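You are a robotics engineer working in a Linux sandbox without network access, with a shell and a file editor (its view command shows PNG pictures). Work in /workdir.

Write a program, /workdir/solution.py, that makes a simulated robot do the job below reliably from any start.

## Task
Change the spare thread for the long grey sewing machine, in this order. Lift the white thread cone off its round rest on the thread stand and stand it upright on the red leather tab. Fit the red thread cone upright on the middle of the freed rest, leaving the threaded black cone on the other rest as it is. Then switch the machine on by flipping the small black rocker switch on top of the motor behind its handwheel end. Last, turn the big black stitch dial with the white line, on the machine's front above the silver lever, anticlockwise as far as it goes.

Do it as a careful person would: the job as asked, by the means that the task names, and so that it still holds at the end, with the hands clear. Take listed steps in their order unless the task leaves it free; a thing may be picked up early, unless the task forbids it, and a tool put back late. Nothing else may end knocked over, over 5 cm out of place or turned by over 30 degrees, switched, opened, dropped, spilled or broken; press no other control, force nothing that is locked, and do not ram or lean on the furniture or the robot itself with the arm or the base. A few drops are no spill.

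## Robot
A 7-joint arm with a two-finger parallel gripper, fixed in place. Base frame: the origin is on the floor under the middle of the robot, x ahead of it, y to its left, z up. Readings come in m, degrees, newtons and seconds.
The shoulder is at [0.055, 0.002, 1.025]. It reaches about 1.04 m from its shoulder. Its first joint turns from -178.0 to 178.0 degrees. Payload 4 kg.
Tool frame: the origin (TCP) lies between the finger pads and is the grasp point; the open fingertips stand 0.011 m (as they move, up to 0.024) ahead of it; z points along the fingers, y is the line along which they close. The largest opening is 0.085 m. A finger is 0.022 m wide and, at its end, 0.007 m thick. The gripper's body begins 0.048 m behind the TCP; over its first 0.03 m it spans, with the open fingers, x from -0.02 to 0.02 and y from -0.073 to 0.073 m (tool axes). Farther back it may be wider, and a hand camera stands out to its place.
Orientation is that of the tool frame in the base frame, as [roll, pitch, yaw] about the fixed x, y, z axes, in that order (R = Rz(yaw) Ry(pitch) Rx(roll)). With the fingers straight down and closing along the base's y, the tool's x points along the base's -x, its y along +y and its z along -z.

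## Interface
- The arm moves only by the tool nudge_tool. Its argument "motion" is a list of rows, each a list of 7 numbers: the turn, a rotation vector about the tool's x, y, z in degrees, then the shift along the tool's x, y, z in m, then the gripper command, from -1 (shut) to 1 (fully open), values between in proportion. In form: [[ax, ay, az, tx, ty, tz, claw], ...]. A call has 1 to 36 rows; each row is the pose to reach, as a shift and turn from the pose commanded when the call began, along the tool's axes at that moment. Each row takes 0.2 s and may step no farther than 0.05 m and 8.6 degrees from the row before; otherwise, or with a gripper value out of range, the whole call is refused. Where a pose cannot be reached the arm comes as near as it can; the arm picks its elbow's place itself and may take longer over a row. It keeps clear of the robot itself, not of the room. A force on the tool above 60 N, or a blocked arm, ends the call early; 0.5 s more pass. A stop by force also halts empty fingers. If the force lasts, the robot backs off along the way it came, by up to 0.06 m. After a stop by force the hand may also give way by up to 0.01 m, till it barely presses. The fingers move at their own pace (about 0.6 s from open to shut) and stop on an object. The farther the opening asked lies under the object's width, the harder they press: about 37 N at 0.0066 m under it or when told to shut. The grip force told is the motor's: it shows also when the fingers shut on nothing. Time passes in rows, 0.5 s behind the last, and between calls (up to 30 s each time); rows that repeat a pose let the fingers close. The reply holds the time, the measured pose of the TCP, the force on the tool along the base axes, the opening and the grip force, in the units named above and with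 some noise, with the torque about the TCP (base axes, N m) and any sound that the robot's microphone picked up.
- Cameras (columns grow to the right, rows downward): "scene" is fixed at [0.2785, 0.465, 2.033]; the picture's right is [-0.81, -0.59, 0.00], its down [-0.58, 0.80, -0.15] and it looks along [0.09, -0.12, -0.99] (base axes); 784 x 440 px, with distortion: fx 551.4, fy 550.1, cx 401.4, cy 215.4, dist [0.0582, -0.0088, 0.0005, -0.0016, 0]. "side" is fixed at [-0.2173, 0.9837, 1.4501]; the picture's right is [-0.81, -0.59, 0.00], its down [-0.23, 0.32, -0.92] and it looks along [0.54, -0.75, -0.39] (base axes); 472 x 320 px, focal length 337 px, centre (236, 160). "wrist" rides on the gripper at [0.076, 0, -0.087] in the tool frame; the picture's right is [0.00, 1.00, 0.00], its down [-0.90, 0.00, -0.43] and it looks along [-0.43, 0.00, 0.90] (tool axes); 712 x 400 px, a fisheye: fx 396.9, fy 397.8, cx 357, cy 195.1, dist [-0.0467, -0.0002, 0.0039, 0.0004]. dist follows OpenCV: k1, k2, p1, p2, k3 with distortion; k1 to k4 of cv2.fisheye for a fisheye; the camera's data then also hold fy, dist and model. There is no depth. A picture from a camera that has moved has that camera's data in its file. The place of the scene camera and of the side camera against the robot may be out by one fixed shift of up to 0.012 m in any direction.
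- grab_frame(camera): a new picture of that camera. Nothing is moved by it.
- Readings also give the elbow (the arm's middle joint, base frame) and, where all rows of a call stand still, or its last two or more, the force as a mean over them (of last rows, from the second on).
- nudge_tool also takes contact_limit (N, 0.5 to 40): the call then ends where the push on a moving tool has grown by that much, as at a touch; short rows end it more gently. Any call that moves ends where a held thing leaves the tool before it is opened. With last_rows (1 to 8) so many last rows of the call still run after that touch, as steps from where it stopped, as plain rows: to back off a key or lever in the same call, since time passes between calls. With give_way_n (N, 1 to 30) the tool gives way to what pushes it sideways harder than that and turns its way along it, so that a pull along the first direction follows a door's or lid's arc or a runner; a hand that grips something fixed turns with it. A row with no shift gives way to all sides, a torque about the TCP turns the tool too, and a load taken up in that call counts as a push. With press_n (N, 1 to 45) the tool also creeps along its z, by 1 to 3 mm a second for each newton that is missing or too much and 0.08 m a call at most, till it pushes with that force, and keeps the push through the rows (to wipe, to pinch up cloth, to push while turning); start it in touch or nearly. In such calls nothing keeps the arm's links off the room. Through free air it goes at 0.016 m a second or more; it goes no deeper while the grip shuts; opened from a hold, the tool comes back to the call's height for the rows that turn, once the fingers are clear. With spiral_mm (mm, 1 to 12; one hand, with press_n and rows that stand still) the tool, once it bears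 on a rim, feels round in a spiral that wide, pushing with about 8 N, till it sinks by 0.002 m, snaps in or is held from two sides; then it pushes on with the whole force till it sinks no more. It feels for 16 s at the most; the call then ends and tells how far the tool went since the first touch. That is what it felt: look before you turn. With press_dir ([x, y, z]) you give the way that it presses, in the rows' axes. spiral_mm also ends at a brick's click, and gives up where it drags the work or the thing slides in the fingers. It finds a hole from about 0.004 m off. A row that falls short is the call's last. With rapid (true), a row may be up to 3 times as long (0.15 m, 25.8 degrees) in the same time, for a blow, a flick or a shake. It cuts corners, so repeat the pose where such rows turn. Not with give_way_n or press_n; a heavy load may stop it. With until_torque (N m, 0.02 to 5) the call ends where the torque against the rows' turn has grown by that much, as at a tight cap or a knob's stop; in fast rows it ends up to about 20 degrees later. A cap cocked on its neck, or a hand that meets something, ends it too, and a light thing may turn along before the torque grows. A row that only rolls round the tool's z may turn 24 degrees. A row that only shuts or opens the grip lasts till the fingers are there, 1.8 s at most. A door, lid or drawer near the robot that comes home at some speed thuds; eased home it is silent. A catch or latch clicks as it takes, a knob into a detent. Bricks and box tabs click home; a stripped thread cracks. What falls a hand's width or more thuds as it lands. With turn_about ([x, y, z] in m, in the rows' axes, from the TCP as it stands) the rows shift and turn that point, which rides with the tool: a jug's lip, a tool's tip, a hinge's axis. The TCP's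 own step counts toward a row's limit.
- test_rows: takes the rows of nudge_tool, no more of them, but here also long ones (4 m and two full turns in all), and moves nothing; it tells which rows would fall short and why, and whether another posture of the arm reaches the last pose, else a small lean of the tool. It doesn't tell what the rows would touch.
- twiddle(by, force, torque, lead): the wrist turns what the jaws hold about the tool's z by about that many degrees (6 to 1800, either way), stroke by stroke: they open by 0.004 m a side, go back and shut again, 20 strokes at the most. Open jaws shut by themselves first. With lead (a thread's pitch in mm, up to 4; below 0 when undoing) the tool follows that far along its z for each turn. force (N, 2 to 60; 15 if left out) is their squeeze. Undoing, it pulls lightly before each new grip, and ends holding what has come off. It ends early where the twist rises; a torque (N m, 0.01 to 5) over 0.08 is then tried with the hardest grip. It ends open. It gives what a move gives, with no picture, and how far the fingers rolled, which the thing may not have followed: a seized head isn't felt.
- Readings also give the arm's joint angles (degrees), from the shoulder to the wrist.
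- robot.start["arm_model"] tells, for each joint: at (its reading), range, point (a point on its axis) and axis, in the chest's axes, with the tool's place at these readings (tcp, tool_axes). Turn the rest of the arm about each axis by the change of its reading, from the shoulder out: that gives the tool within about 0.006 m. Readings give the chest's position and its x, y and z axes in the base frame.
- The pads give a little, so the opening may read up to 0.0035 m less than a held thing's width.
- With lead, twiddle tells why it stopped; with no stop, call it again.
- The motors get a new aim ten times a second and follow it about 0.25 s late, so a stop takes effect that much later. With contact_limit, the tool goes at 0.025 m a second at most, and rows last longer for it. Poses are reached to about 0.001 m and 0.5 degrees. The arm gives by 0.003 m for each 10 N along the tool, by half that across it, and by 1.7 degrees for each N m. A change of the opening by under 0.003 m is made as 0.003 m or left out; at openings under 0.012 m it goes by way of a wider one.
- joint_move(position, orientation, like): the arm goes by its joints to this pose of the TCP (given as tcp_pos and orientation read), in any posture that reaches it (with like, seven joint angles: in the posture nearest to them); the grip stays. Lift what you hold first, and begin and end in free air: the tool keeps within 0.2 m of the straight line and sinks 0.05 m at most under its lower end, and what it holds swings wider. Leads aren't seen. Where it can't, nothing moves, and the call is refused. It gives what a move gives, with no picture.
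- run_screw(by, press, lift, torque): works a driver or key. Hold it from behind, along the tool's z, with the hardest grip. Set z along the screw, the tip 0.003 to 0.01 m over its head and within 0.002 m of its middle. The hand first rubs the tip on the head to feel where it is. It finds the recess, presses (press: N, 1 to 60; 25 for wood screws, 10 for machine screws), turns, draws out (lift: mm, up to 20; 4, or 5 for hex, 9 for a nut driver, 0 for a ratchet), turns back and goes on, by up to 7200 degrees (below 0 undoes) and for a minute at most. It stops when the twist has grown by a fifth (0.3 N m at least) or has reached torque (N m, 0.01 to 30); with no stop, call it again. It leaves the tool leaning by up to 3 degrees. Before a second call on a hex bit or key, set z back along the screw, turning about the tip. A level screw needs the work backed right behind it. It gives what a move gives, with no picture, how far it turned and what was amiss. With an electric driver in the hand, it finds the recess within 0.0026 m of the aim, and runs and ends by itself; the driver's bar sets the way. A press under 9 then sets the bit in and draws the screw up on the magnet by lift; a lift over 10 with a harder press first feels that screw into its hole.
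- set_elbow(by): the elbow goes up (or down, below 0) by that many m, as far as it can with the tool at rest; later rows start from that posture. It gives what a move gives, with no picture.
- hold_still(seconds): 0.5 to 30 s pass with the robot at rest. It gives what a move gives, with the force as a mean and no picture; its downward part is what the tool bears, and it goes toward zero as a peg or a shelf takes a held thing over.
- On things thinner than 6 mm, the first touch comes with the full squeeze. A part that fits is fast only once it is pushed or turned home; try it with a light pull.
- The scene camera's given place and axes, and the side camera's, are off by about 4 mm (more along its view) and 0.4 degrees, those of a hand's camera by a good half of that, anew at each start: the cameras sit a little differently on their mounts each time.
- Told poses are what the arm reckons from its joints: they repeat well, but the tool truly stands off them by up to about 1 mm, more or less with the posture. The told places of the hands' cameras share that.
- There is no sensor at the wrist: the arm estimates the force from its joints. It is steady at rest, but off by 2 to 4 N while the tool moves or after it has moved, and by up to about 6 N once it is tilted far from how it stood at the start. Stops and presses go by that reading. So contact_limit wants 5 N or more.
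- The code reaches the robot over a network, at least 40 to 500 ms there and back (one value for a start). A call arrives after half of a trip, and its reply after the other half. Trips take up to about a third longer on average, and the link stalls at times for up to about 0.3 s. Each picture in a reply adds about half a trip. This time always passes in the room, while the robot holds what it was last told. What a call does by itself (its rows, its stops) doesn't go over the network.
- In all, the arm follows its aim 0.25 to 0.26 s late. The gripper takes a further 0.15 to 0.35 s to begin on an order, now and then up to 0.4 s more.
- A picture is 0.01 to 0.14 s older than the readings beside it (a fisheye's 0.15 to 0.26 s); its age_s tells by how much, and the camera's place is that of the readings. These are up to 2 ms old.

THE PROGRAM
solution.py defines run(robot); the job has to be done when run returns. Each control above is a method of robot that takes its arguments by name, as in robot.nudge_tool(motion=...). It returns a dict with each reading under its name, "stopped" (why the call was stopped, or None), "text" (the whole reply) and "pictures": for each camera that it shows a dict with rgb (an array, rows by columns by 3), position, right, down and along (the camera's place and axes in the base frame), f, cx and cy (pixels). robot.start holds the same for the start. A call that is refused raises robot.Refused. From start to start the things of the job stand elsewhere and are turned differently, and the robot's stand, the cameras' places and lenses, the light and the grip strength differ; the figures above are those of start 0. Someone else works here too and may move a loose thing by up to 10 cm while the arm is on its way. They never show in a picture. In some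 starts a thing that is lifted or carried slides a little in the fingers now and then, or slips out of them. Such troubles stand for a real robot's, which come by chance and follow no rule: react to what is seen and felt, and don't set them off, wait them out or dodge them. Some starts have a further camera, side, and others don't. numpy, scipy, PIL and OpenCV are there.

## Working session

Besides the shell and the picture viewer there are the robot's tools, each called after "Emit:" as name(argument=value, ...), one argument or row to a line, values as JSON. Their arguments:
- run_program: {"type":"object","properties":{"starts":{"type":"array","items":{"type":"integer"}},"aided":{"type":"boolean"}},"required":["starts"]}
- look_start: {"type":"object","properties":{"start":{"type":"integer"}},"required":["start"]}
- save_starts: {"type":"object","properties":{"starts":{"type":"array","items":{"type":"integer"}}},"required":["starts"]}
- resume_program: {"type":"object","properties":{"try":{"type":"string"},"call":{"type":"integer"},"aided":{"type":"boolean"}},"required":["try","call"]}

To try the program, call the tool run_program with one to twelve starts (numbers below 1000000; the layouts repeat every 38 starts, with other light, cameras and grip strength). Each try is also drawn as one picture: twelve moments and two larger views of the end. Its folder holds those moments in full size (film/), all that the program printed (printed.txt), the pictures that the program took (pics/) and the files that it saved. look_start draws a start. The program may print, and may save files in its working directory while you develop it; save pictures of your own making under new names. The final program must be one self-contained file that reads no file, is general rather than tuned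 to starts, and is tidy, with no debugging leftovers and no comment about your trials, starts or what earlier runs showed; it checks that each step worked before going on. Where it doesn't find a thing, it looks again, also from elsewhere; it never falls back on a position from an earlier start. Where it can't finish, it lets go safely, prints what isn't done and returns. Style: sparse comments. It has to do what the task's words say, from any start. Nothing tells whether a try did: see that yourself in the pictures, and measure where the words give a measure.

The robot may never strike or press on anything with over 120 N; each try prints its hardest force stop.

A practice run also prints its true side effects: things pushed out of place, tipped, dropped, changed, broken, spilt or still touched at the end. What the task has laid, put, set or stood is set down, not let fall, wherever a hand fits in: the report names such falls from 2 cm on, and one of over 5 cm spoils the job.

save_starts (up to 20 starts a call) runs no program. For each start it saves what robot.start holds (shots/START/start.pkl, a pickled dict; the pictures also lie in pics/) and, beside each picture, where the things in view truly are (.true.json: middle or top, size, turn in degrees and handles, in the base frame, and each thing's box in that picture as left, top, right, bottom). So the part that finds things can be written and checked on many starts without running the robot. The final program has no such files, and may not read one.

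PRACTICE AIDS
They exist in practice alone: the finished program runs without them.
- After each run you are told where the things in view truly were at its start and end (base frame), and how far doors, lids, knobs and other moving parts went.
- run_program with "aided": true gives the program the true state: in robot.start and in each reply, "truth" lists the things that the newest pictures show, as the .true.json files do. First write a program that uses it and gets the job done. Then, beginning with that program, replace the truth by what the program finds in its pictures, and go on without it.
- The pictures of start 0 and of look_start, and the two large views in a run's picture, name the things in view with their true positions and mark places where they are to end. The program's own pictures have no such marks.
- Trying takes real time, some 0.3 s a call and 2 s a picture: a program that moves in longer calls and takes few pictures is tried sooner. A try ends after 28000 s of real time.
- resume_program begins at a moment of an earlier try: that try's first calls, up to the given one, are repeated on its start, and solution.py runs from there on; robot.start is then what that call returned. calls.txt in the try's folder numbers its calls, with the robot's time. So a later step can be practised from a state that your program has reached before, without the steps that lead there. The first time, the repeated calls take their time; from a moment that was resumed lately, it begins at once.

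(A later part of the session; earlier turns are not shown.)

View /workdir/v/a.png

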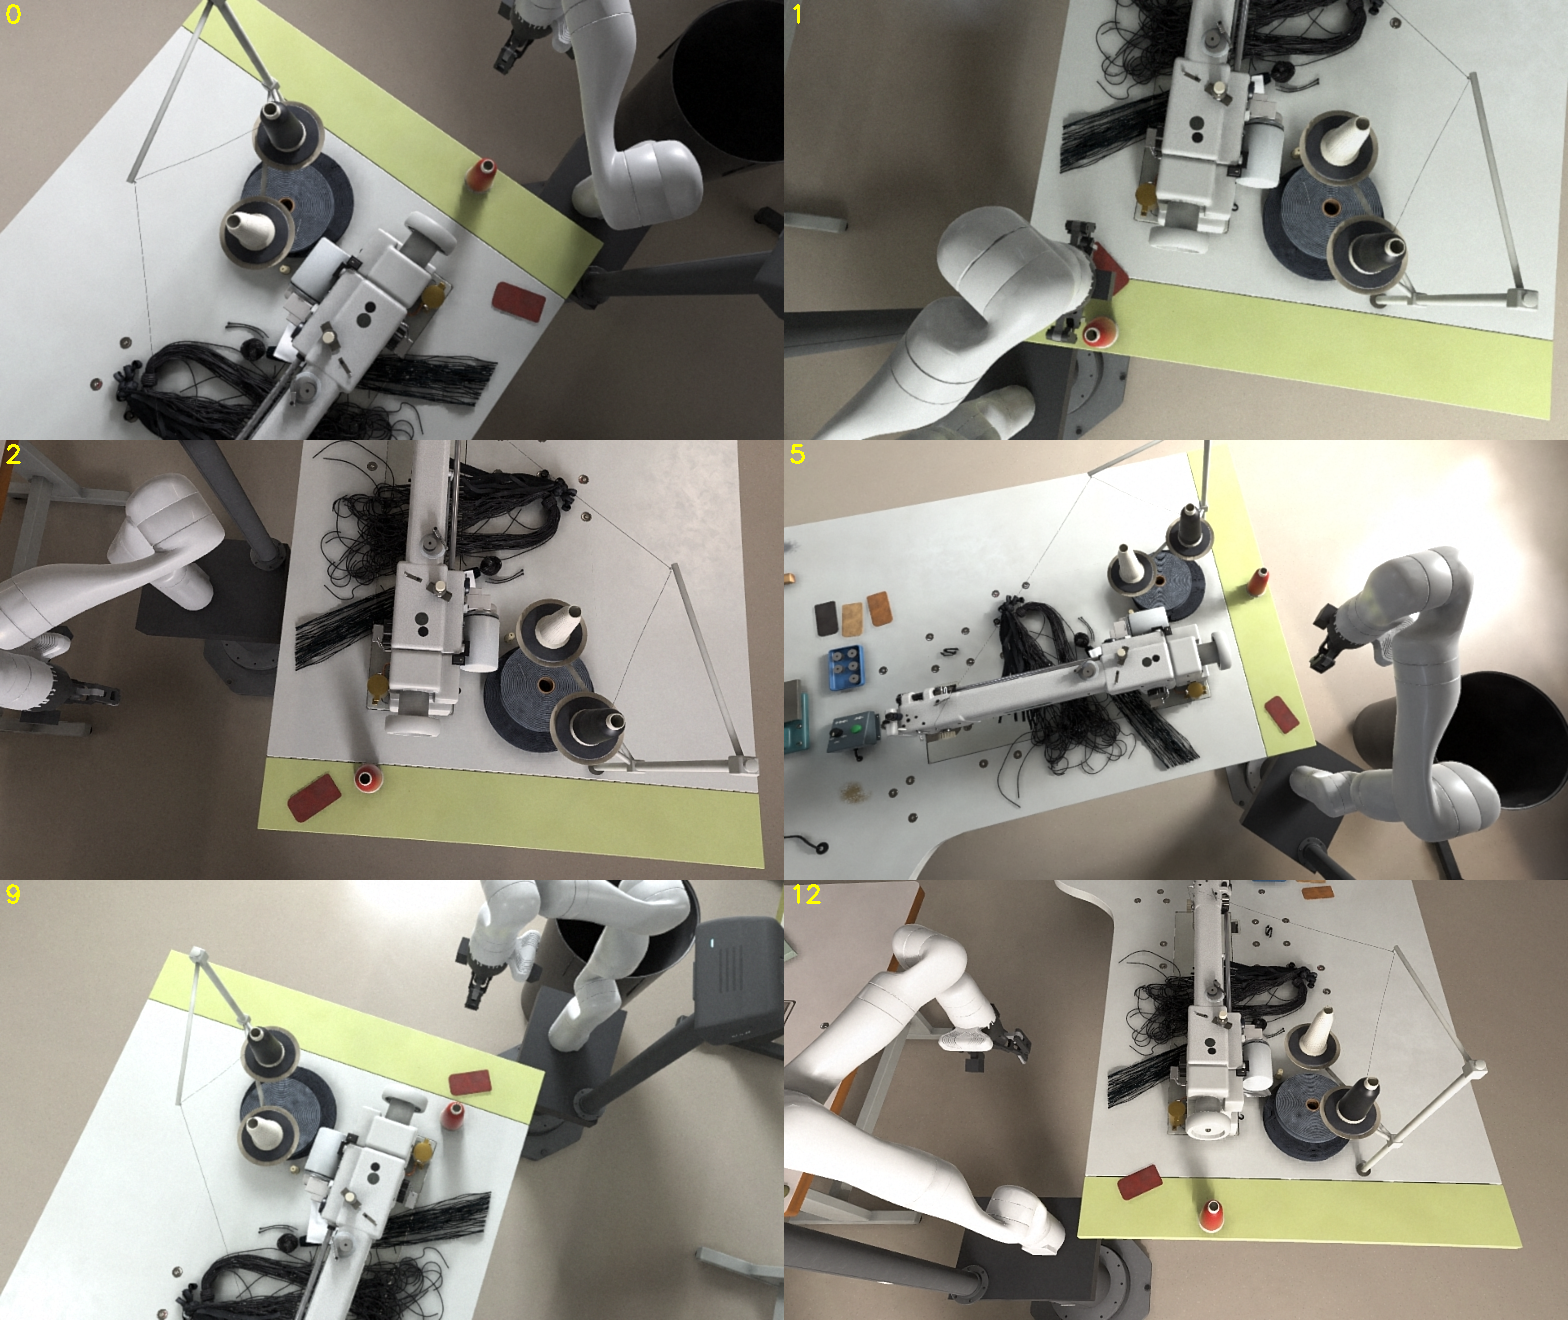

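View /workdir/v/b.png

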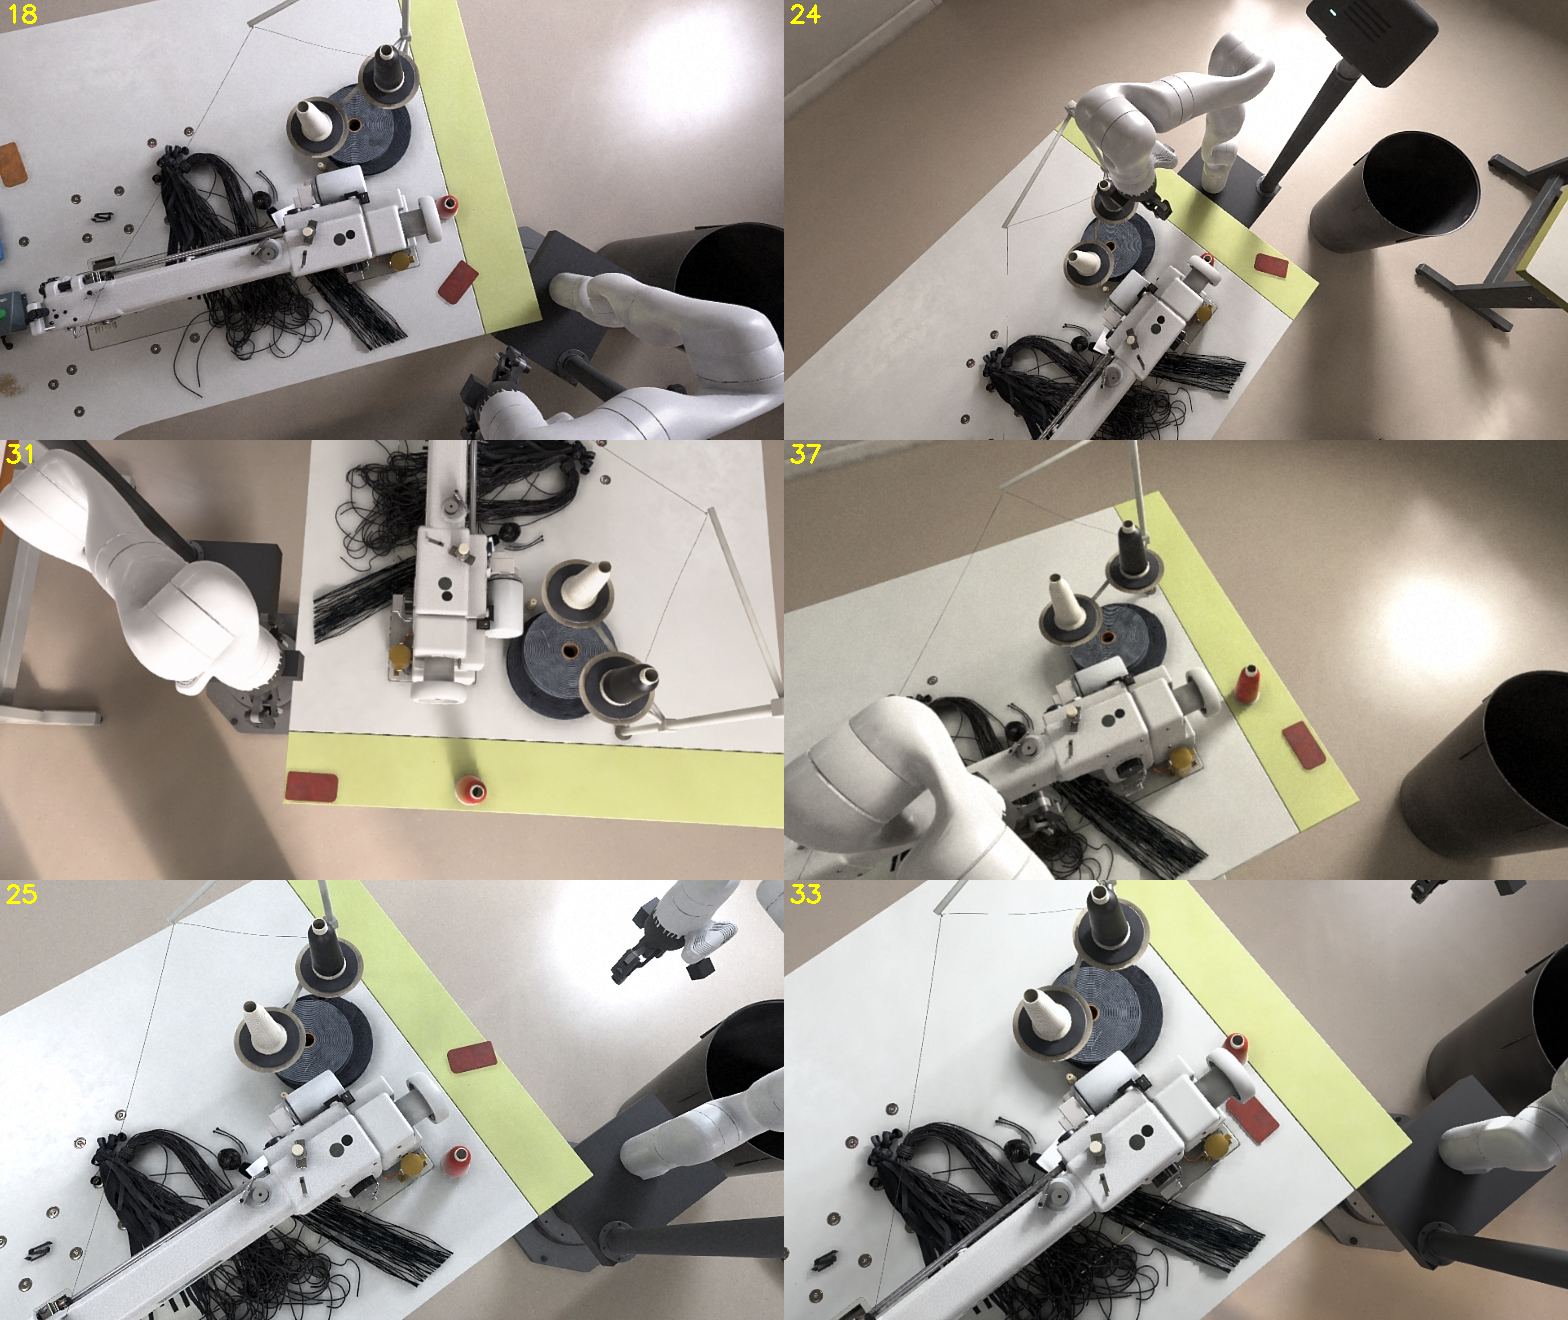

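View /workdir/v/c.png

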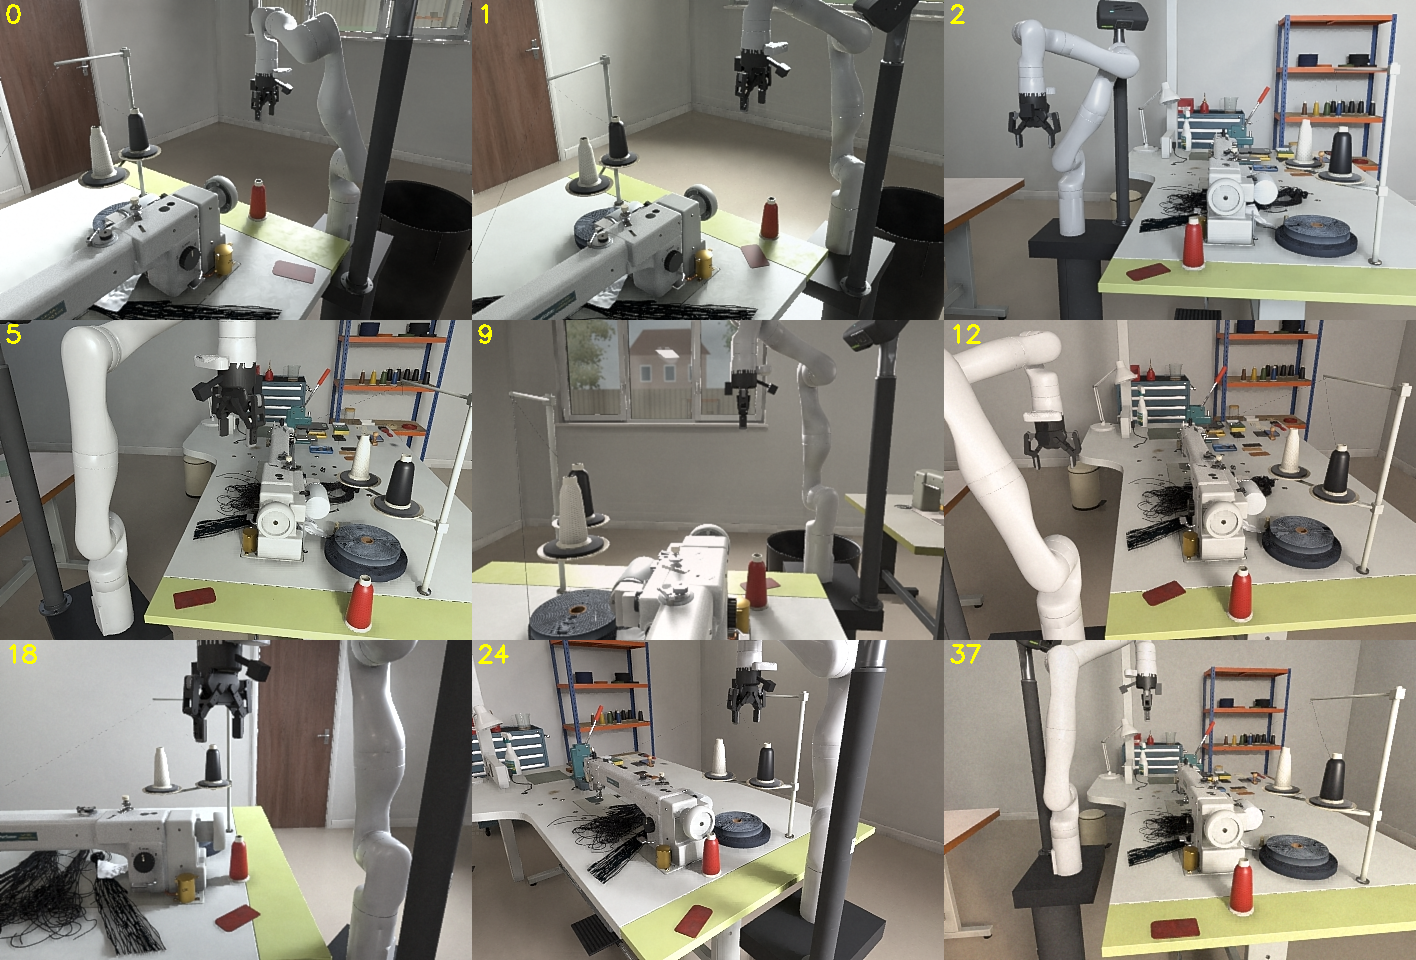

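```bash
cd /workdir; cat > dev/common.py <<'E'
import pickle,json,numpy as np,cv2
def load(s): return pickle.load(open(f'/workdir/shots/{s}/start.pkl','rb'))
def things(s):
    out=[]
    for c in ('scene','side','wrist'):
        try: out+=json.load(open(f'/workdir/shots/{s}/pics/000_{c}.true.json'))['things']
        except FileNotFoundError: pass
    return out
def Rz(a):
    c,s=np.cos(a),np.sin(a); return np.array([[c,-s,0],[s,c,0],[0,0,1.]])
def truth_from(th):
    T={}
    for t in th:
        n=t['name']
        if n=='thread cone': n='white' if t['centre'][2]>1 else 'red'
        T.setdefault(n,t)
    ax=T['stitch length dial']['axis'] if 'stitch length dial' in T else None
    yaw=np.arctan2(ax[1],ax[0])
    o=np.array(T['free spool rest']['top']); o[2]=0
    return T,yaw,o
def truth(s): return truth_from(things(s))
E
cat > dev/lay.py <<'E'
import sys; sys.path.insert(0,'dev')
from common import *
np.set_printoptions(precision=3,suppress=True)
names=set()
for s in range(38):
    T,yaw,o=truth(s)
    m=lambda p:(Rz(yaw).T@(np.array(p)-o))
    print(s,'yaw',round(np.degrees(yaw)),'robot',m([0,0,0])[:2],'red',m(T['red']['centre'])[:2],'tab',m(T['leather tab']['centre'])[:2],round(T['leather tab']['yaw']-np.degrees(yaw))%180,'d rest',round(np.hypot(*(o[:2]-[.055,0])),3),'d tab',round(np.hypot(*(np.array(T['leather tab']['centre'])[:2]-[.055,0])),3),'d red',round(np.hypot(*(np.array(T['red']['centre'])[:2]-[.055,0])),3),'r-t',round(np.hypot(*(np.array(T['red']['centre'])-T['leather tab']['centre'])[:2]),3))
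    for n,t in T.items():
        if n not in names:
            names.add(n); 
            globals().setdefault('L',[]).append((n,m(t.get('centre',t.get('top'))),{k:v for k,v in t.items() if k in('size','shut_open','now','moves','foot_top_z')}, (t.get('yaw',0)-np.degrees(yaw))))
for l in L: print(l)
E
python3 dev/lay.py
```

```text
0 yaw 0 robot [-0.564 -0.516] red [-0.264 -0.375] tab [-0.488 -0.203] 106 d rest 0.725 d tab 0.314 d red 0.283 r-t 0.282
1 yaw 0 robot [-0.614 -0.566] red [-0.384 -0.38 ] tab [-0.402 -0.257] 50 d rest 0.796 d tab 0.347 d red 0.255 r-t 0.124
2 yaw 90 robot [-0.814  0.184] red [-0.338 -0.298] tab [-0.454 -0.35 ] 128 d rest 0.824 d tab 0.599 d red 0.639 r-t 0.127
3 yaw 0 robot [-0.614 -0.516] red [-0.2   -0.286] tab [-0.467 -0.273] 19 d rest 0.761 d tab 0.26 d red 0.426 r-t 0.267
4 yaw 0 robot [-0.614 -0.516] red [-0.034 -0.342] tab [-0.439 -0.155] 177 d rest 0.761 d tab 0.38 d red 0.553 r-t 0.446
5 yaw -45 robot [-0.714 -0.416] red [-0.04  -0.375] tab [-0.456 -0.343] 112 d rest 0.773 d tab 0.222 d red 0.635 r-t 0.417
6 yaw 0 robot [-0.564 -0.566] red [-0.046 -0.338] tab [-0.52  -0.136] 35 d rest 0.761 d tab 0.43 d red 0.516 r-t 0.515
7 yaw 0 robot [-0.564 -0.566] red [-0.158 -0.326] tab [-0.276 -0.312] 102 d rest 0.761 d tab 0.345 d red 0.425 r-t 0.119
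8 yaw 90 robot [-0.814  0.184] red [-0.32  -0.195] tab [-0.311 -0.327] 178 d rest 0.824 d tab 0.679 d red 0.591 r-t 0.132
9 yaw 0 robot [-0.664 -0.566] red [-0.374 -0.216] tab [-0.389 -0.325] 117 d rest 0.831 d tab 0.326 d red 0.422 r-t 0.11
10 yaw 0 robot [-0.614 -0.516] red [-0.2   -0.357] tab [-0.461 -0.254] 134 d rest 0.761 d tab 0.28 d red 0.393 r-t 0.281
11 yaw 0 robot [-0.614 -0.516] red [-0.215 -0.269] tab [-0.516 -0.153] 173 d rest 0.761 d tab 0.366 d red 0.423 r-t 0.323
12 yaw -90 robot [-0.664 -0.466] red [-0.239 -0.374] tab [-0.424 -0.283] 116 d rest 0.781 d tab 0.272 d red 0.427 r-t 0.206
13 yaw -90 robot [-0.664 -0.466] red [-0.073 -0.352] tab [-0.433 -0.206] 78 d rest 0.781 d tab 0.309 d red 0.594 r-t 0.388
14 yaw 0 robot [-0.564 -0.566] red [-0.096 -0.36 ] tab [-0.317 -0.227] 57 d rest 0.761 d tab 0.39 d red 0.462 r-t 0.258
15 yaw 0 robot [-0.564 -0.566] red [-0.182 -0.346] tab [-0.347 -0.26 ] 49 d rest 0.761 d tab 0.346 d red 0.394 r-t 0.186
16 yaw 0 robot [-0.614 -0.516] red [-0.373 -0.182] tab [-0.314 -0.368] 142 d rest 0.761 d tab 0.286 d red 0.382 r-t 0.195
17 yaw 0 robot [-0.564 -0.566] red [-0.31  -0.215] tab [-0.417 -0.344] 42 d rest 0.761 d tab 0.24 d red 0.403 r-t 0.168
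18 yaw -45 robot [-0.564 -0.566] red [-0.225 -0.249] tab [-0.424 -0.231] 38 d rest 0.744 d tab 0.313 d red 0.409 r-t 0.2
19 yaw 0 robot [-0.664 -0.516] red [-0.175 -0.339] tab [-0.269 -0.236] 119 d rest 0.798 d tab 0.44 d red 0.469 r-t 0.139
20 yaw 0 robot [-0.714 -0.416] red [-0.271 -0.283] tab [-0.441 -0.306] 8 d rest 0.779 d tab 0.244 d red 0.41 r-t 0.172
21 yaw 0 robot [-0.614 -0.516] red [-0.041 -0.385] tab [-0.285 -0.217] 81 d rest 0.761 d tab 0.406 d red 0.534 r-t 0.296
22 yaw -45 robot [-0.614 -0.566] red [-0.343 -0.243] tab [-0.366 -0.366] 74 d rest 0.781 d tab 0.264 d red 0.368 r-t 0.126
23 yaw -45 robot [-0.564 -0.566] red [-0.238 -0.316] tab [-0.395 -0.173] 4 d rest 0.744 d tab 0.377 d red 0.356 r-t 0.212
24 yaw -90 robot [-0.064 -0.566] red [-0.237 -0.228] tab [-0.411 -0.367] 114 d rest 0.515 d tab 0.376 d red 0.332 r-t 0.223
25 yaw 0 robot [-0.664 -0.566] red [-0.377 -0.184] tab [-0.198 -0.366] 159 d rest 0.831 d tab 0.457 d red 0.447 r-t 0.255
26 yaw 0 robot [-0.664 -0.566] red [-0.257 -0.377] tab [-0.518 -0.332] 176 d rest 0.831 d tab 0.251 d red 0.4 r-t 0.265
27 yaw 0 robot [-0.564 -0.566] red [-0.053 -0.32 ] tab [-0.288 -0.241] 94 d rest 0.761 d tab 0.393 d red 0.518 r-t 0.248
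28 yaw 0 robot [-0.664 -0.516] red [-0.06  -0.354] tab [-0.263 -0.256] 15 d rest 0.798 d tab 0.433 d red 0.572 r-t 0.225
29 yaw 0 robot [-0.614 -0.566] red [-0.331 -0.312] tab [-0.519 -0.326] 8 d rest 0.796 d tab 0.243 d red 0.341 r-t 0.189
30 yaw 0 robot [-0.564 -0.566] red [-0.07  -0.338] tab [-0.327 -0.216] 113 d rest 0.761 d tab 0.394 d red 0.495 r-t 0.284
31 yaw 0 robot [-0.814 -0.017] red [-0.17  -0.376] tab [-0.508 -0.385] 89 d rest 0.759 d tab 0.445 d red 0.69 r-t 0.338
32 yaw 0 robot [-0.664 -0.566] red [-0.266 -0.288] tab [-0.416 -0.135] 161 d rest 0.831 d tab 0.472 d red 0.442 r-t 0.214
33 yaw 0 robot [-0.714 -0.516] red [-0.205 -0.248] tab [-0.324 -0.202] 92 d rest 0.837 d tab 0.459 d red 0.527 r-t 0.128
34 yaw 0 robot [-0.614 -0.516] red [-0.027 -0.388] tab [-0.31  -0.371] 29 d rest 0.761 d tab 0.288 d red 0.547 r-t 0.284
35 yaw 0 robot [-0.614 -0.516] red [-0.253 -0.371] tab [-0.421 -0.235] 25 d rest 0.761 d tab 0.313 d red 0.339 r-t 0.216
36 yaw 0 robot [-0.614 -0.516] red [-0.358 -0.193] tab [-0.501 -0.34 ] 179 d rest 0.761 d tab 0.185 d red 0.38 r-t 0.205
37 yaw 0 robot [-0.814  0.083] red [-0.236 -0.322] tab [-0.41 -0.38] 90 d rest 0.764 d tab 0.58 d red 0.661 r-t 0.183
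('white', array([0.  , 0.  , 1.12]), {'size': [0.066, 0.066, 0.135], 'foot_top_z': [1.053, 1.188]}, np.float64(90.0))
('leather tab', array([-0.488, -0.203,  0.821]), {'size': [0.06, 0.11, 0.003], 'foot_top_z': [0.82, 0.823]}, np.float64(-74.0))
('red', array([-0.264, -0.375,  0.887]), {'size': [0.066, 0.066, 0.135], 'foot_top_z': [0.82, 0.955]}, np.float64(169.0))
('free spool rest', array([0.   , 0.   , 1.053]), {'size': [0.08, 0.08]}, np.float64(90.0))
('machine power switch', array([-0.171, -0.059,  1.015]), {'moves': 'turns', 'now': -12.0, 'shut_open': [-12.0, 12.0]}, np.float64(0.0))
('stitch length dial', array([-0.316,  0.009,  0.925]), {'moves': 'turns', 'now': 60.0, 'shut_open': [0.0, 120.0]}, np.float64(0.0))
('handwheel', array([-0.252, -0.178,  0.984]), {'moves': 'turns', 'now': 0.0, 'shut_open': [0.0, 360.0]}, np.float64(0.0))
('threaded cone', array([ 0.066, -0.176,  1.121]), {'size': [0.066, 0.066, 0.136], 'foot_top_z': [1.053, 1.189]}, np.float64(90.0))
('winder tension knob', array([-0.218,  0.068,  1.077]), {'moves': 'turns', 'now': 90.0, 'shut_open': [0.0, 180.0]}, np.float64(0.0))
('oil reservoir lid', array([-0.331, -0.101,  0.886]), {'moves': 'turns', 'now': -0.0, 'shut_open': [0.0, 110.0]}, np.float64(0.0))
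('wound bobbin', array([-0.242,  0.163,  1.05 ]), {'size': [0.026, 0.026, 0.01], 'foot_top_z': [1.045, 1.055]}, np.float64(90.0))
('sewing thread', array([ 0.076, -0.063,  1.248]), {}, np.float64(90.0))
('bobbin winder latch', array([-0.227,  0.183,  1.05 ]), {'moves': 'turns', 'now': 0.0, 'shut_open': [0.0, 46.0]}, np.float64(0.0))
```

```bash
cd /workdir; cat > dev/base.py <<'E'
import pickle
import numpy as np, cv2
from scipy.spatial.transform import Rotation as Rot
np.set_printoptions(precision=4,suppress=True,linewidth=160)
CAM_P=np.array([0.076,0,-0.087])
CAM_R=np.array([[0,1,0],[-0.902,0,-0.4316],[-0.4316,0,0.902]]).T
def Rz(a):
    c,s=np.cos(a),np.sin(a); return np.array([[c,-s,0],[s,c,0],[0,0,1.]])
def unit(v): v=np.asarray(v,float); return v/np.linalg.norm(v)
def frame(z,x):
    z=unit(z); x=unit(np.asarray(x,float)-z*np.dot(x,z)); return np.column_stack([x,np.cross(z,x),z])
class Arm:
    def __init__(s,robot):
        s.r=robot; s.grip=1.0; s.take(robot.start); s.n=0
    def take(s,o):
        s.o=o; s.p=np.array(o['tcp_pos']); s.R=Rot.from_euler('xyz',o['orientation'],degrees=True).as_matrix(); s.q=np.array(o['joint angles']); return o
    def rows(s,p,R,step=0.045,ang=8):
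        t=s.R.T@(np.array(p)-s.p); rv=Rot.from_matrix(s.R.T@R).as_rotvec(degrees=True)
        n=int(max(1,np.ceil(np.linalg.norm(t)/step),np.ceil(np.linalg.norm(rv)/ang)))
        return [[*(rv*k/n),*(t*k/n),s.grip] for k in range(1,n+1)]
    def go(s,p,R=None,step=0.045,ang=8,**kw):
        R=s.R if R is None else R
        while True:
            rows=s.rows(p,R,step,ang)
            o=s.take(s.r.nudge_tool(motion=[[float(x) for x in r] for r in rows[:36]],**kw))
            if len(rows)<=36 or o['stopped']: break
        print('go',np.array(p),'->',s.p,'q',s.q,'F',o['wrist_force'],o['stopped'],list(o.get('pictures',{})))
        return o
    def snap(s,name,cam='wrist'):
        o=s.r.grab_frame(camera=cam)
        pic=o['pictures'][cam]
        pickle.dump(dict(pic=pic,p=s.p,R=s.R,q=s.q,truth=o.get('truth')),open(f'{name}.pkl','wb'))
        return pic
def tru(o):
    T={}
    th=o['truth']
    if isinstance(th,dict): th=th.get('things',th)
    for t in th:
        n=t['name']
        if n=='thread cone': n='white' if t['centre'][2]>1 else 'red'
        T.setdefault(n,t)
    ax=T['stitch length dial']['axis']; yaw=np.arctan2(ax[1],ax[0]); o=np.array(T['free spool rest']['top']); o[2]=0
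    return T,yaw,o
def look(eye,target,up):
    a=unit(np.array(target)-eye); d=-np.array(up,float); d=unit(d-a*(d@a)); r=np.cross(d,a)
    R=np.column_stack([r,d,a])@CAM_R.T
    return np.array(eye)-R@CAM_P,R
E
cat dev/base.py > solution.py; cat >> solution.py <<'E'
def run(robot):
    print(robot.start['truth'])
    a=Arm(robot); T,yaw,o=tru(robot.start); M=Rz(yaw)
    w=lambda p:M@np.array(p,float)+o
    def tool(z,x): return frame(M@np.array(z,float),M@np.array(x,float))
    a.go([a.p[0],a.p[1],1.3]); print(a.o['text'])
    D=tool([0,0,-1],[-1,0,0])
    a.go(w([-0.25,-0.3,1.3]),D); a.snap('a0')
    a.go(w([-0.2,-0.06,1.25]),D); a.snap('a1')
    a.go(w([-0.17,-0.06,1.14]),D); a.snap('a2'); a.snap('s2','side'); a.snap('c2','scene')
    a.go(w([-0.17,-0.06,1.08]),D); a.snap('a3')
    a.go(w([-0.17,-0.06,1.2]),D)
    D2=tool([0,0,-1],[0,-1,0])
    a.go(w([-0.2,-0.1,1.2]),D2); a.snap('a4')
    a.go(w([-0.171,-0.059,1.09]),D2); a.snap('a5')
    a.go(w([-0.2,-0.1,1.28]),D2)
    D3=tool([0,0,-1],[-1,-1,0])
    a.go(w([-0.05,-0.02,1.3]),D3); a.snap('a6')
    a.go(w([0,0,1.23]),D3); a.snap('a7'); a.snap('s7','side'); a.snap('c7','scene')
    a.go(w([-0.1,0,1.3]),D3)
    a.go(w([-0.35,0,1.25]),D); a.snap('a8')
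    print(a.r.test_rows(motion=a.rows(w([-0.42,0.009,1.05]),tool([1,0,-1],[0,0,1]))[:36])['text'])
    print(a.r.test_rows(motion=a.rows(w([-0.42,0.009,1.05]),tool([1,0,-1],[0,0,-1]))[:36])['text'])
    a.go(w([-0.42,0.009,1.05]),tool([1,0,-1],[0,0,-1])); a.snap('a9'); a.snap('s9','side'); a.snap('c9','scene')
E
```

```text
(no output)
```

Emit:
run_program(
  starts=[0],
  aided=true,
)

```text
start 0: the program ran to its end; ended at 35 s after 32 calls; force stops 0; side effects: none; picture: runs/003_start0/film.png
truly, at the start (base frame, m): thread cone middle [0.564, 0.516, 1.12], turned 90.0 degrees; leather tab middle [0.076, 0.313, 0.821], turned -74.0 degrees; thread cone middle [0.3, 0.141, 0.887], turned 169.0 degrees; free spool rest top [0.564, 0.516, 1.053], turned 90.0 degrees; machine power switch middle [0.393, 0.457, 1.015], turned to -12.0 degrees (shut -12.0, open 12.0); stitch length dial middle [0.248, 0.525, 0.925], turned to 60.0 degrees (shut 0.0, open 120.0); handwheel middle [0.312, 0.338, 0.984], turned to 0.0 degrees (shut 0.0, open 360.0); threaded cone middle [0.63, 0.34, 1.121], turned 90.0 degrees
truly, at the end (base frame, m): thread cone middle [0.564, 0.516, 1.12], turned 90.0 degrees; leather tab middle [0.076, 0.313, 0.821], turned -74.0 degrees; thread cone middle [0.3, 0.141, 0.887], turned 169.0 degrees; free spool rest top [0.564, 0.516, 1.053], turned 90.0 degrees; machine power switch middle [0.393, 0.457, 1.015], turned to -12.0 degrees (shut -12.0, open 12.0); stitch length dial middle [0.248, 0.525, 0.925], turned to 60.0 degrees (shut 0.0, open 120.0); winder tension knob middle [0.346, 0.584, 1.077], turned to 90.0 degrees (shut 0.0, open 180.0); handwheel middle [0.312, 0.338, 0.984], turned to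 0.0 degrees (shut 0.0, open 360.0); wound bobbin middle [0.322, 0.679, 1.05], turned 90.0 degrees; bobbin winder latch middle [0.337, 0.7, 1.05], turned to 0.0 degrees (shut 0.0, open 46.0); oil reservoir lid middle [0.233, 0.415, 0.886], turned to -0.0 degrees (shut 0.0, open 110.0); reverse lever middle [0.228, 0.525, 0.871], turned to -0.0 degrees (shut 0.0, open 22.0); sewing thread middle [0.64, 0.453, 1.248]; thin cord middle [0.242, 0.587, 0.828]; thin cord middle [0.245, 0.578, 0.824]; thin cord middle [0.244, 0.579, 0.823]
truly, parts that move: machine power switch turns from -12 (shut) to 12 (open) degrees: -12 at the start, -12 to -12 on the way, -12 at the end; stitch length dial turns from 0 (shut) to 120 (open) degrees: 60 at the start, 60 to 60 on the way, 60 at the end; handwheel turns from 0 (shut) to 360 (open) degrees: 0 at the start, 0 to 0 on the way, 0 at the end; winder tension knob turns from 0 (shut) to 180 (open) degrees: 90 at the start, 90 to 90 on the way, 90 at the end; oil reservoir lid turns from 0 (shut) to 110 (open) degrees: -0 at the start, -0 to -0 on the way, -0 at the end; bobbin winder latch turns from 0 (shut) to 46 (open) degrees: 0 at the start, 0 to 0 on the way, 0 at the end; reverse lever turns from 0 (shut) to 22 (open) degrees: -0 at the start, -0 to -0 on the way, -0 at the end
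.7, -1.8]
wrist_torque: [0.11, 0.27, -0.26]
finger_gap: 0.0853
grasp_force: 0.0
joint angles: [-134.6, -9.9, -112.1, 58.2, -10.4, 117.5, -162.6]
elbow: [0.1049, 0.0661, 1.438]
out of reach, approached as far as the arm can: row 4 (row 4: joint 6 at its end (1 is at the shoulder); short by 0.027 m and 0.0 degrees)
joints allow a turn about the tool's z of: [10.0, -340.0]
chest position: [0.0, 0.0002, 1.0249]
chest axes: [[1.0, 0.0, 0.0], [0.0, 1.0, 0.0], [0.0, 0.0, 1.0]]
go [0.314 0.216 1.3  ] -> [0.3609 0.0377 1.2787] q [-126.9   -6.9 -119.    58.6   -6.7  117.6 -175.4] F [1.4, 2.8, -1.0] None []
go [0.364 0.456 1.25 ] -> [0.3606 0.0586 1.278 ] q [-118.6   -8.2 -112.2   58.6   -8.2  117.4 -175.6] F [-1.0, 3.1, 1.0] None []
go [0.394 0.456 1.14 ] -> [0.3702 0.1872 1.2328] q [-101.5  -27.2  -83.3   61.3  -31.   117.6 -175.3] F [1.5, -0.6, -0.3] None []
go [0.394 0.456 1.08 ] -> [0.3753 0.2341 1.2027] q [ -99.9  -34.7  -78.2   63.3  -39.4  117.4 -175.4] F [1.2, 1.4, -1.0] None []
go [0.394 0.456 1.2  ] -> [0.3754 0.2368 1.2021] q [ -99.7  -34.9  -78.2   63.3  -39.7  117.2 -175.6] F [0.0, 1.9, 1.3] None []
go [0.364 0.416 1.2  ] -> [0.3636 0.4166 1.201 ] q [-117.   -35.2 -140.9   31.4  -24.3  117.4 -131.3] F [0.3, 2.5, 0.0] None []
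go [0.393 0.457 1.09 ] -> [0.3935 0.4563 1.0901] q [-114.   -40.4 -140.3   44.6  -24.9  101.2 -128.8] F [-0.8, -1.0, 1.1] None []
go [0.364 0.416 1.28 ] -> [0.3763 0.4334 1.1956] q [-127.9  -37.5 -175.8   24.6   -3.2  117.6 -140.3] F [-1.9, 0.5, -0.3] None []
go [0.514 0.496 1.3  ] -> [0.3776 0.4332 1.1957] q [-128.   -37.7 -175.7   24.3   -3.3  117.8 -140.6] F [-0.9, 1.2, -0.2] None []
go [0.564 0.516 1.23 ] -> [0.3806 0.434  1.1955] q [-128.   -37.7 -175.3   24.4   -3.4  117.3 -141.3] F [0.7, -0.7, -0.4] None []
go [0.464 0.516 1.3  ] -> [0.3816 0.4351 1.196 ] q [-128.1  -38.2 -175.2   23.3   -3.6  117.8 -141.8] F [-1.6, 0.9, -0.7] None []
go [0.214 0.516 1.25 ] -> [0.3532 0.4473 1.2039] q [-124.7  -36.7 -175.9   24.6   -2.4  117.4 -159.9] F [-0.6, 1.3, -0.5] None []
would fall short: row 12, 13, 14, 15 (row 12: the arm would meet the robot's body; short by 0.007 m and 3.0 degrees; another posture of the arm reaches the last pose)
would fall short: row 4, 5, 6, 7, 8, 9, 10, 11 (row 4: the arm would meet the robot's body; short by 0.023 m and 7.0 degrees; another posture of the arm reaches the last pose)
go [0.144 0.525 1.05 ] -> [0.2939 0.4694 1.1617] q [ -86.5  -27.  -128.3   59.5  -16.1   88.8 -175.3] F [-0.9, 0.8, 0.4] None []
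```

```bash
cd /workdir; ls runs/003_start0 runs/003_start0/*/ ; head -c 1800 runs/003_start0/printed.txt | tail -c 600; echo; sed -n 2,22p runs/003_start0/printed.txt; head -5 runs/003_start0/calls.txt
```

```text
runs/003_start0:
a0.pkl
a1.pkl
a2.pkl
a3.pkl
a4.pkl
a5.pkl
a6.pkl
a7.pkl
a8.pkl
a9.pkl
c2.pkl
c7.pkl
c9.pkl
calls.txt
film
film.png
pics
printed.txt
s2.pkl
s7.pkl
s9.pkl
solution.py

runs/003_start0/film/:
00_0s.png
01_6s.png
02_6s.png
03_10s.png
04_17s.png
05_23s.png
06_23s.png
07_27s.png
08_33s.png
09_35s.png
10_35s.png
11_35s.png

runs/003_start0/pics/:
000_scene.json
000_scene.png
000_side.json
000_side.png
000_wrist.json
000_wrist.png
003_wrist.json
003_wrist.png
006_wrist.json
006_wrist.png
008_wrist.json
008_wrist.png
009_side.json
009_side.png
010_scene.json
010_scene.png
012_wrist.json
012_wrist.png
016_wrist.json
016_wrist.png
018_wrist.json
018_wrist.png
022_wrist.json
022_wrist.png
024_wrist.json
024_wrist.png
025_side.json
025_side.png
026_scene.json
026_scene.png
029_wrist.json
029_wrist.png
034_wrist.json
034_wrist.png
035_side.json
035_side.png
036_scene.json
036_scene.png
066, 0.136], 'yaw': 90.0, 'tilt': 0, 'foot_top_z': [1.053, 1.189]}]
go [ 0.374  -0.0114  1.3   ] -> [ 0.3741 -0.0114  1.2739] q [-134.6   -9.9 -112.1   58.2  -10.4  117.5 -162.6] F [1.7, 0.7, -1.8] None []
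time: 2.5
tcp_pos: [0.3741, -0.0114, 1.2739]
orientation: [180.0, 0.2, -179.9]
wrist_force: [1.7, 0.7, -1.8]
wrist_torque: [0.11, 0.27, -0.26]
finger_gap: 0.0853
grasp_force: 0.0
joint angles: [-134.6, -9.9, -112.1, 58.2, -10.4, 117.5, -162.6]
elbow: [0.1049, 0.0661, 1.438]
out of reach, approached as far as the arm can: row 4 (row 4: joint 6 at its end (1 is at the shoulder); short by 0.027
go [ 0.374  -0.0114  1.3   ] -> [ 0.3741 -0.0114  1.2739] q [-134.6   -9.9 -112.1   58.2  -10.4  117.5 -162.6] F [1.7, 0.7, -1.8] None []
time: 2.5
tcp_pos: [0.3741, -0.0114, 1.2739]
orientation: [180.0, 0.2, -179.9]
wrist_force: [1.7, 0.7, -1.8]
wrist_torque: [0.11, 0.27, -0.26]
finger_gap: 0.0853
grasp_force: 0.0
joint angles: [-134.6, -9.9, -112.1, 58.2, -10.4, 117.5, -162.6]
elbow: [0.1049, 0.0661, 1.438]
out of reach, approached as far as the arm can: row 4 (row 4: joint 6 at its end (1 is at the shoulder); short by 0.027 m and 0.0 degrees)
joints allow a turn about the tool's z of: [10.0, -340.0]
chest position: [0.0, 0.0002, 1.0249]
chest axes: [[1.0, 0.0, 0.0], [0.0, 1.0, 0.0], [0.0, 0.0, 1.0]]
go [0.314 0.216 1.3  ] -> [0.3609 0.0377 1.2787] q [-126.9   -6.9 -119.    58.6   -6.7  117.6 -175.4] F [1.4, 2.8, -1.0] None []
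go [0.364 0.456 1.25 ] -> [0.3606 0.0586 1.278 ] q [-118.6   -8.2 -112.2   58.6   -8.2  117.4 -175.6] F [-1.0, 3.1, 1.0] None []
go [0.394 0.456 1.14 ] -> [0.3702 0.1872 1.2328] q [-101.5  -27.2  -83.3   61.3  -31.   117.6 -175.3] F [1.5, -0.6, -0.3] None []
go [0.394 0.456 1.08 ] -> [0.3753 0.2341 1.2027] q [ -99.9  -34.7  -78.2   63.3  -39.4  117.4 -175.4] F [1.2, 1.4, -1.0] None []
go [0.394 0.456 1.2  ] -> [0.3754 0.2368 1.2021] q [ -99.7  -34.9  -78.2   63.3  -39.7  117.2 -175.6] F [0.0, 1.9, 1.3] None []
go [0.364 0.416 1.2  ] -> [0.3636 0.4166 1.201 ] q [-117.   -35.2 -140.9   31.4  -24.3  117.4 -131.3] F [0.3, 2.5, 0.0] None []
go [0.393 0.457 1.09 ] -> [0.3935 0.4563 1.0901] q [-114.   -40.4 -140.3   44.6  -24.9  101.2 -128.8] F [-0.8, -1.0, 1.1] None []
1 2.5 s nudge_tool
2 4.1 s nudge_tool
3 4.5 s grab_frame
4 6.0 s nudge_tool
5 6.5 s grab_frame
```

View /workdir/runs/003_start0/film.png

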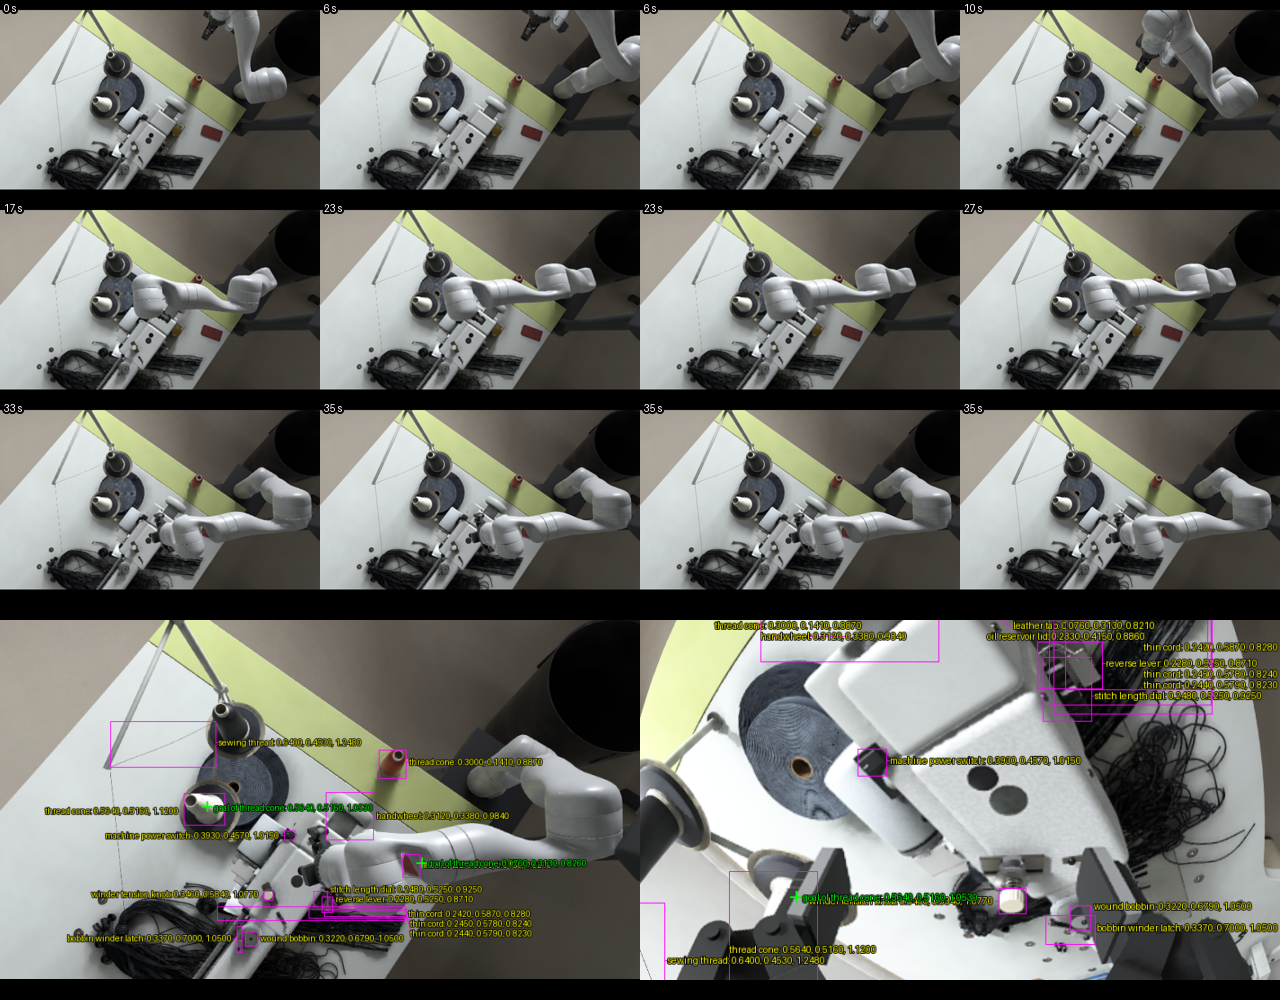

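```bash
cd /workdir; python3 - <<'E'
import pickle,cv2,numpy as np
a=pickle.load(open('runs/003_start0/a5.pkl','rb'))['pic']['rgb'][:,:,::-1]
b=pickle.load(open('runs/003_start0/s7.pkl','rb'))['pic']['rgb'][:,:,::-1]
cv2.imwrite('v/a.png',cv2.resize(a,None,fx=2,fy=2,interpolation=cv2.INTER_CUBIC))
E
cat runs/003_start0/calls.txt | head -30
```

```text
1 2.5 s nudge_tool
2 4.1 s nudge_tool
3 4.5 s grab_frame
4 6.0 s nudge_tool
5 6.5 s grab_frame
6 8.5 s nudge_tool
7 8.9 s grab_frame
8 9.5 s grab_frame
9 10.1 s grab_frame
10 11.6 s nudge_tool
11 12.0 s grab_frame
12 13.3 s nudge_tool
13 16.8 s nudge_tool
14 17.1 s grab_frame
15 18.8 s nudge_tool
16 19.3 s grab_frame
17 22.5 s nudge_tool
18 23.6 s nudge_tool
19 24.0 s grab_frame
20 25.3 s nudge_tool
21 25.7 s grab_frame
22 26.3 s grab_frame
23 26.9 s grab_frame
24 28.2 s nudge_tool
25 29.8 s nudge_tool
26 30.3 s grab_frame
27 30.9 s test_rows
28 31.3 s test_rows
29 33.4 s nudge_tool
30 33.8 s grab_frame
```

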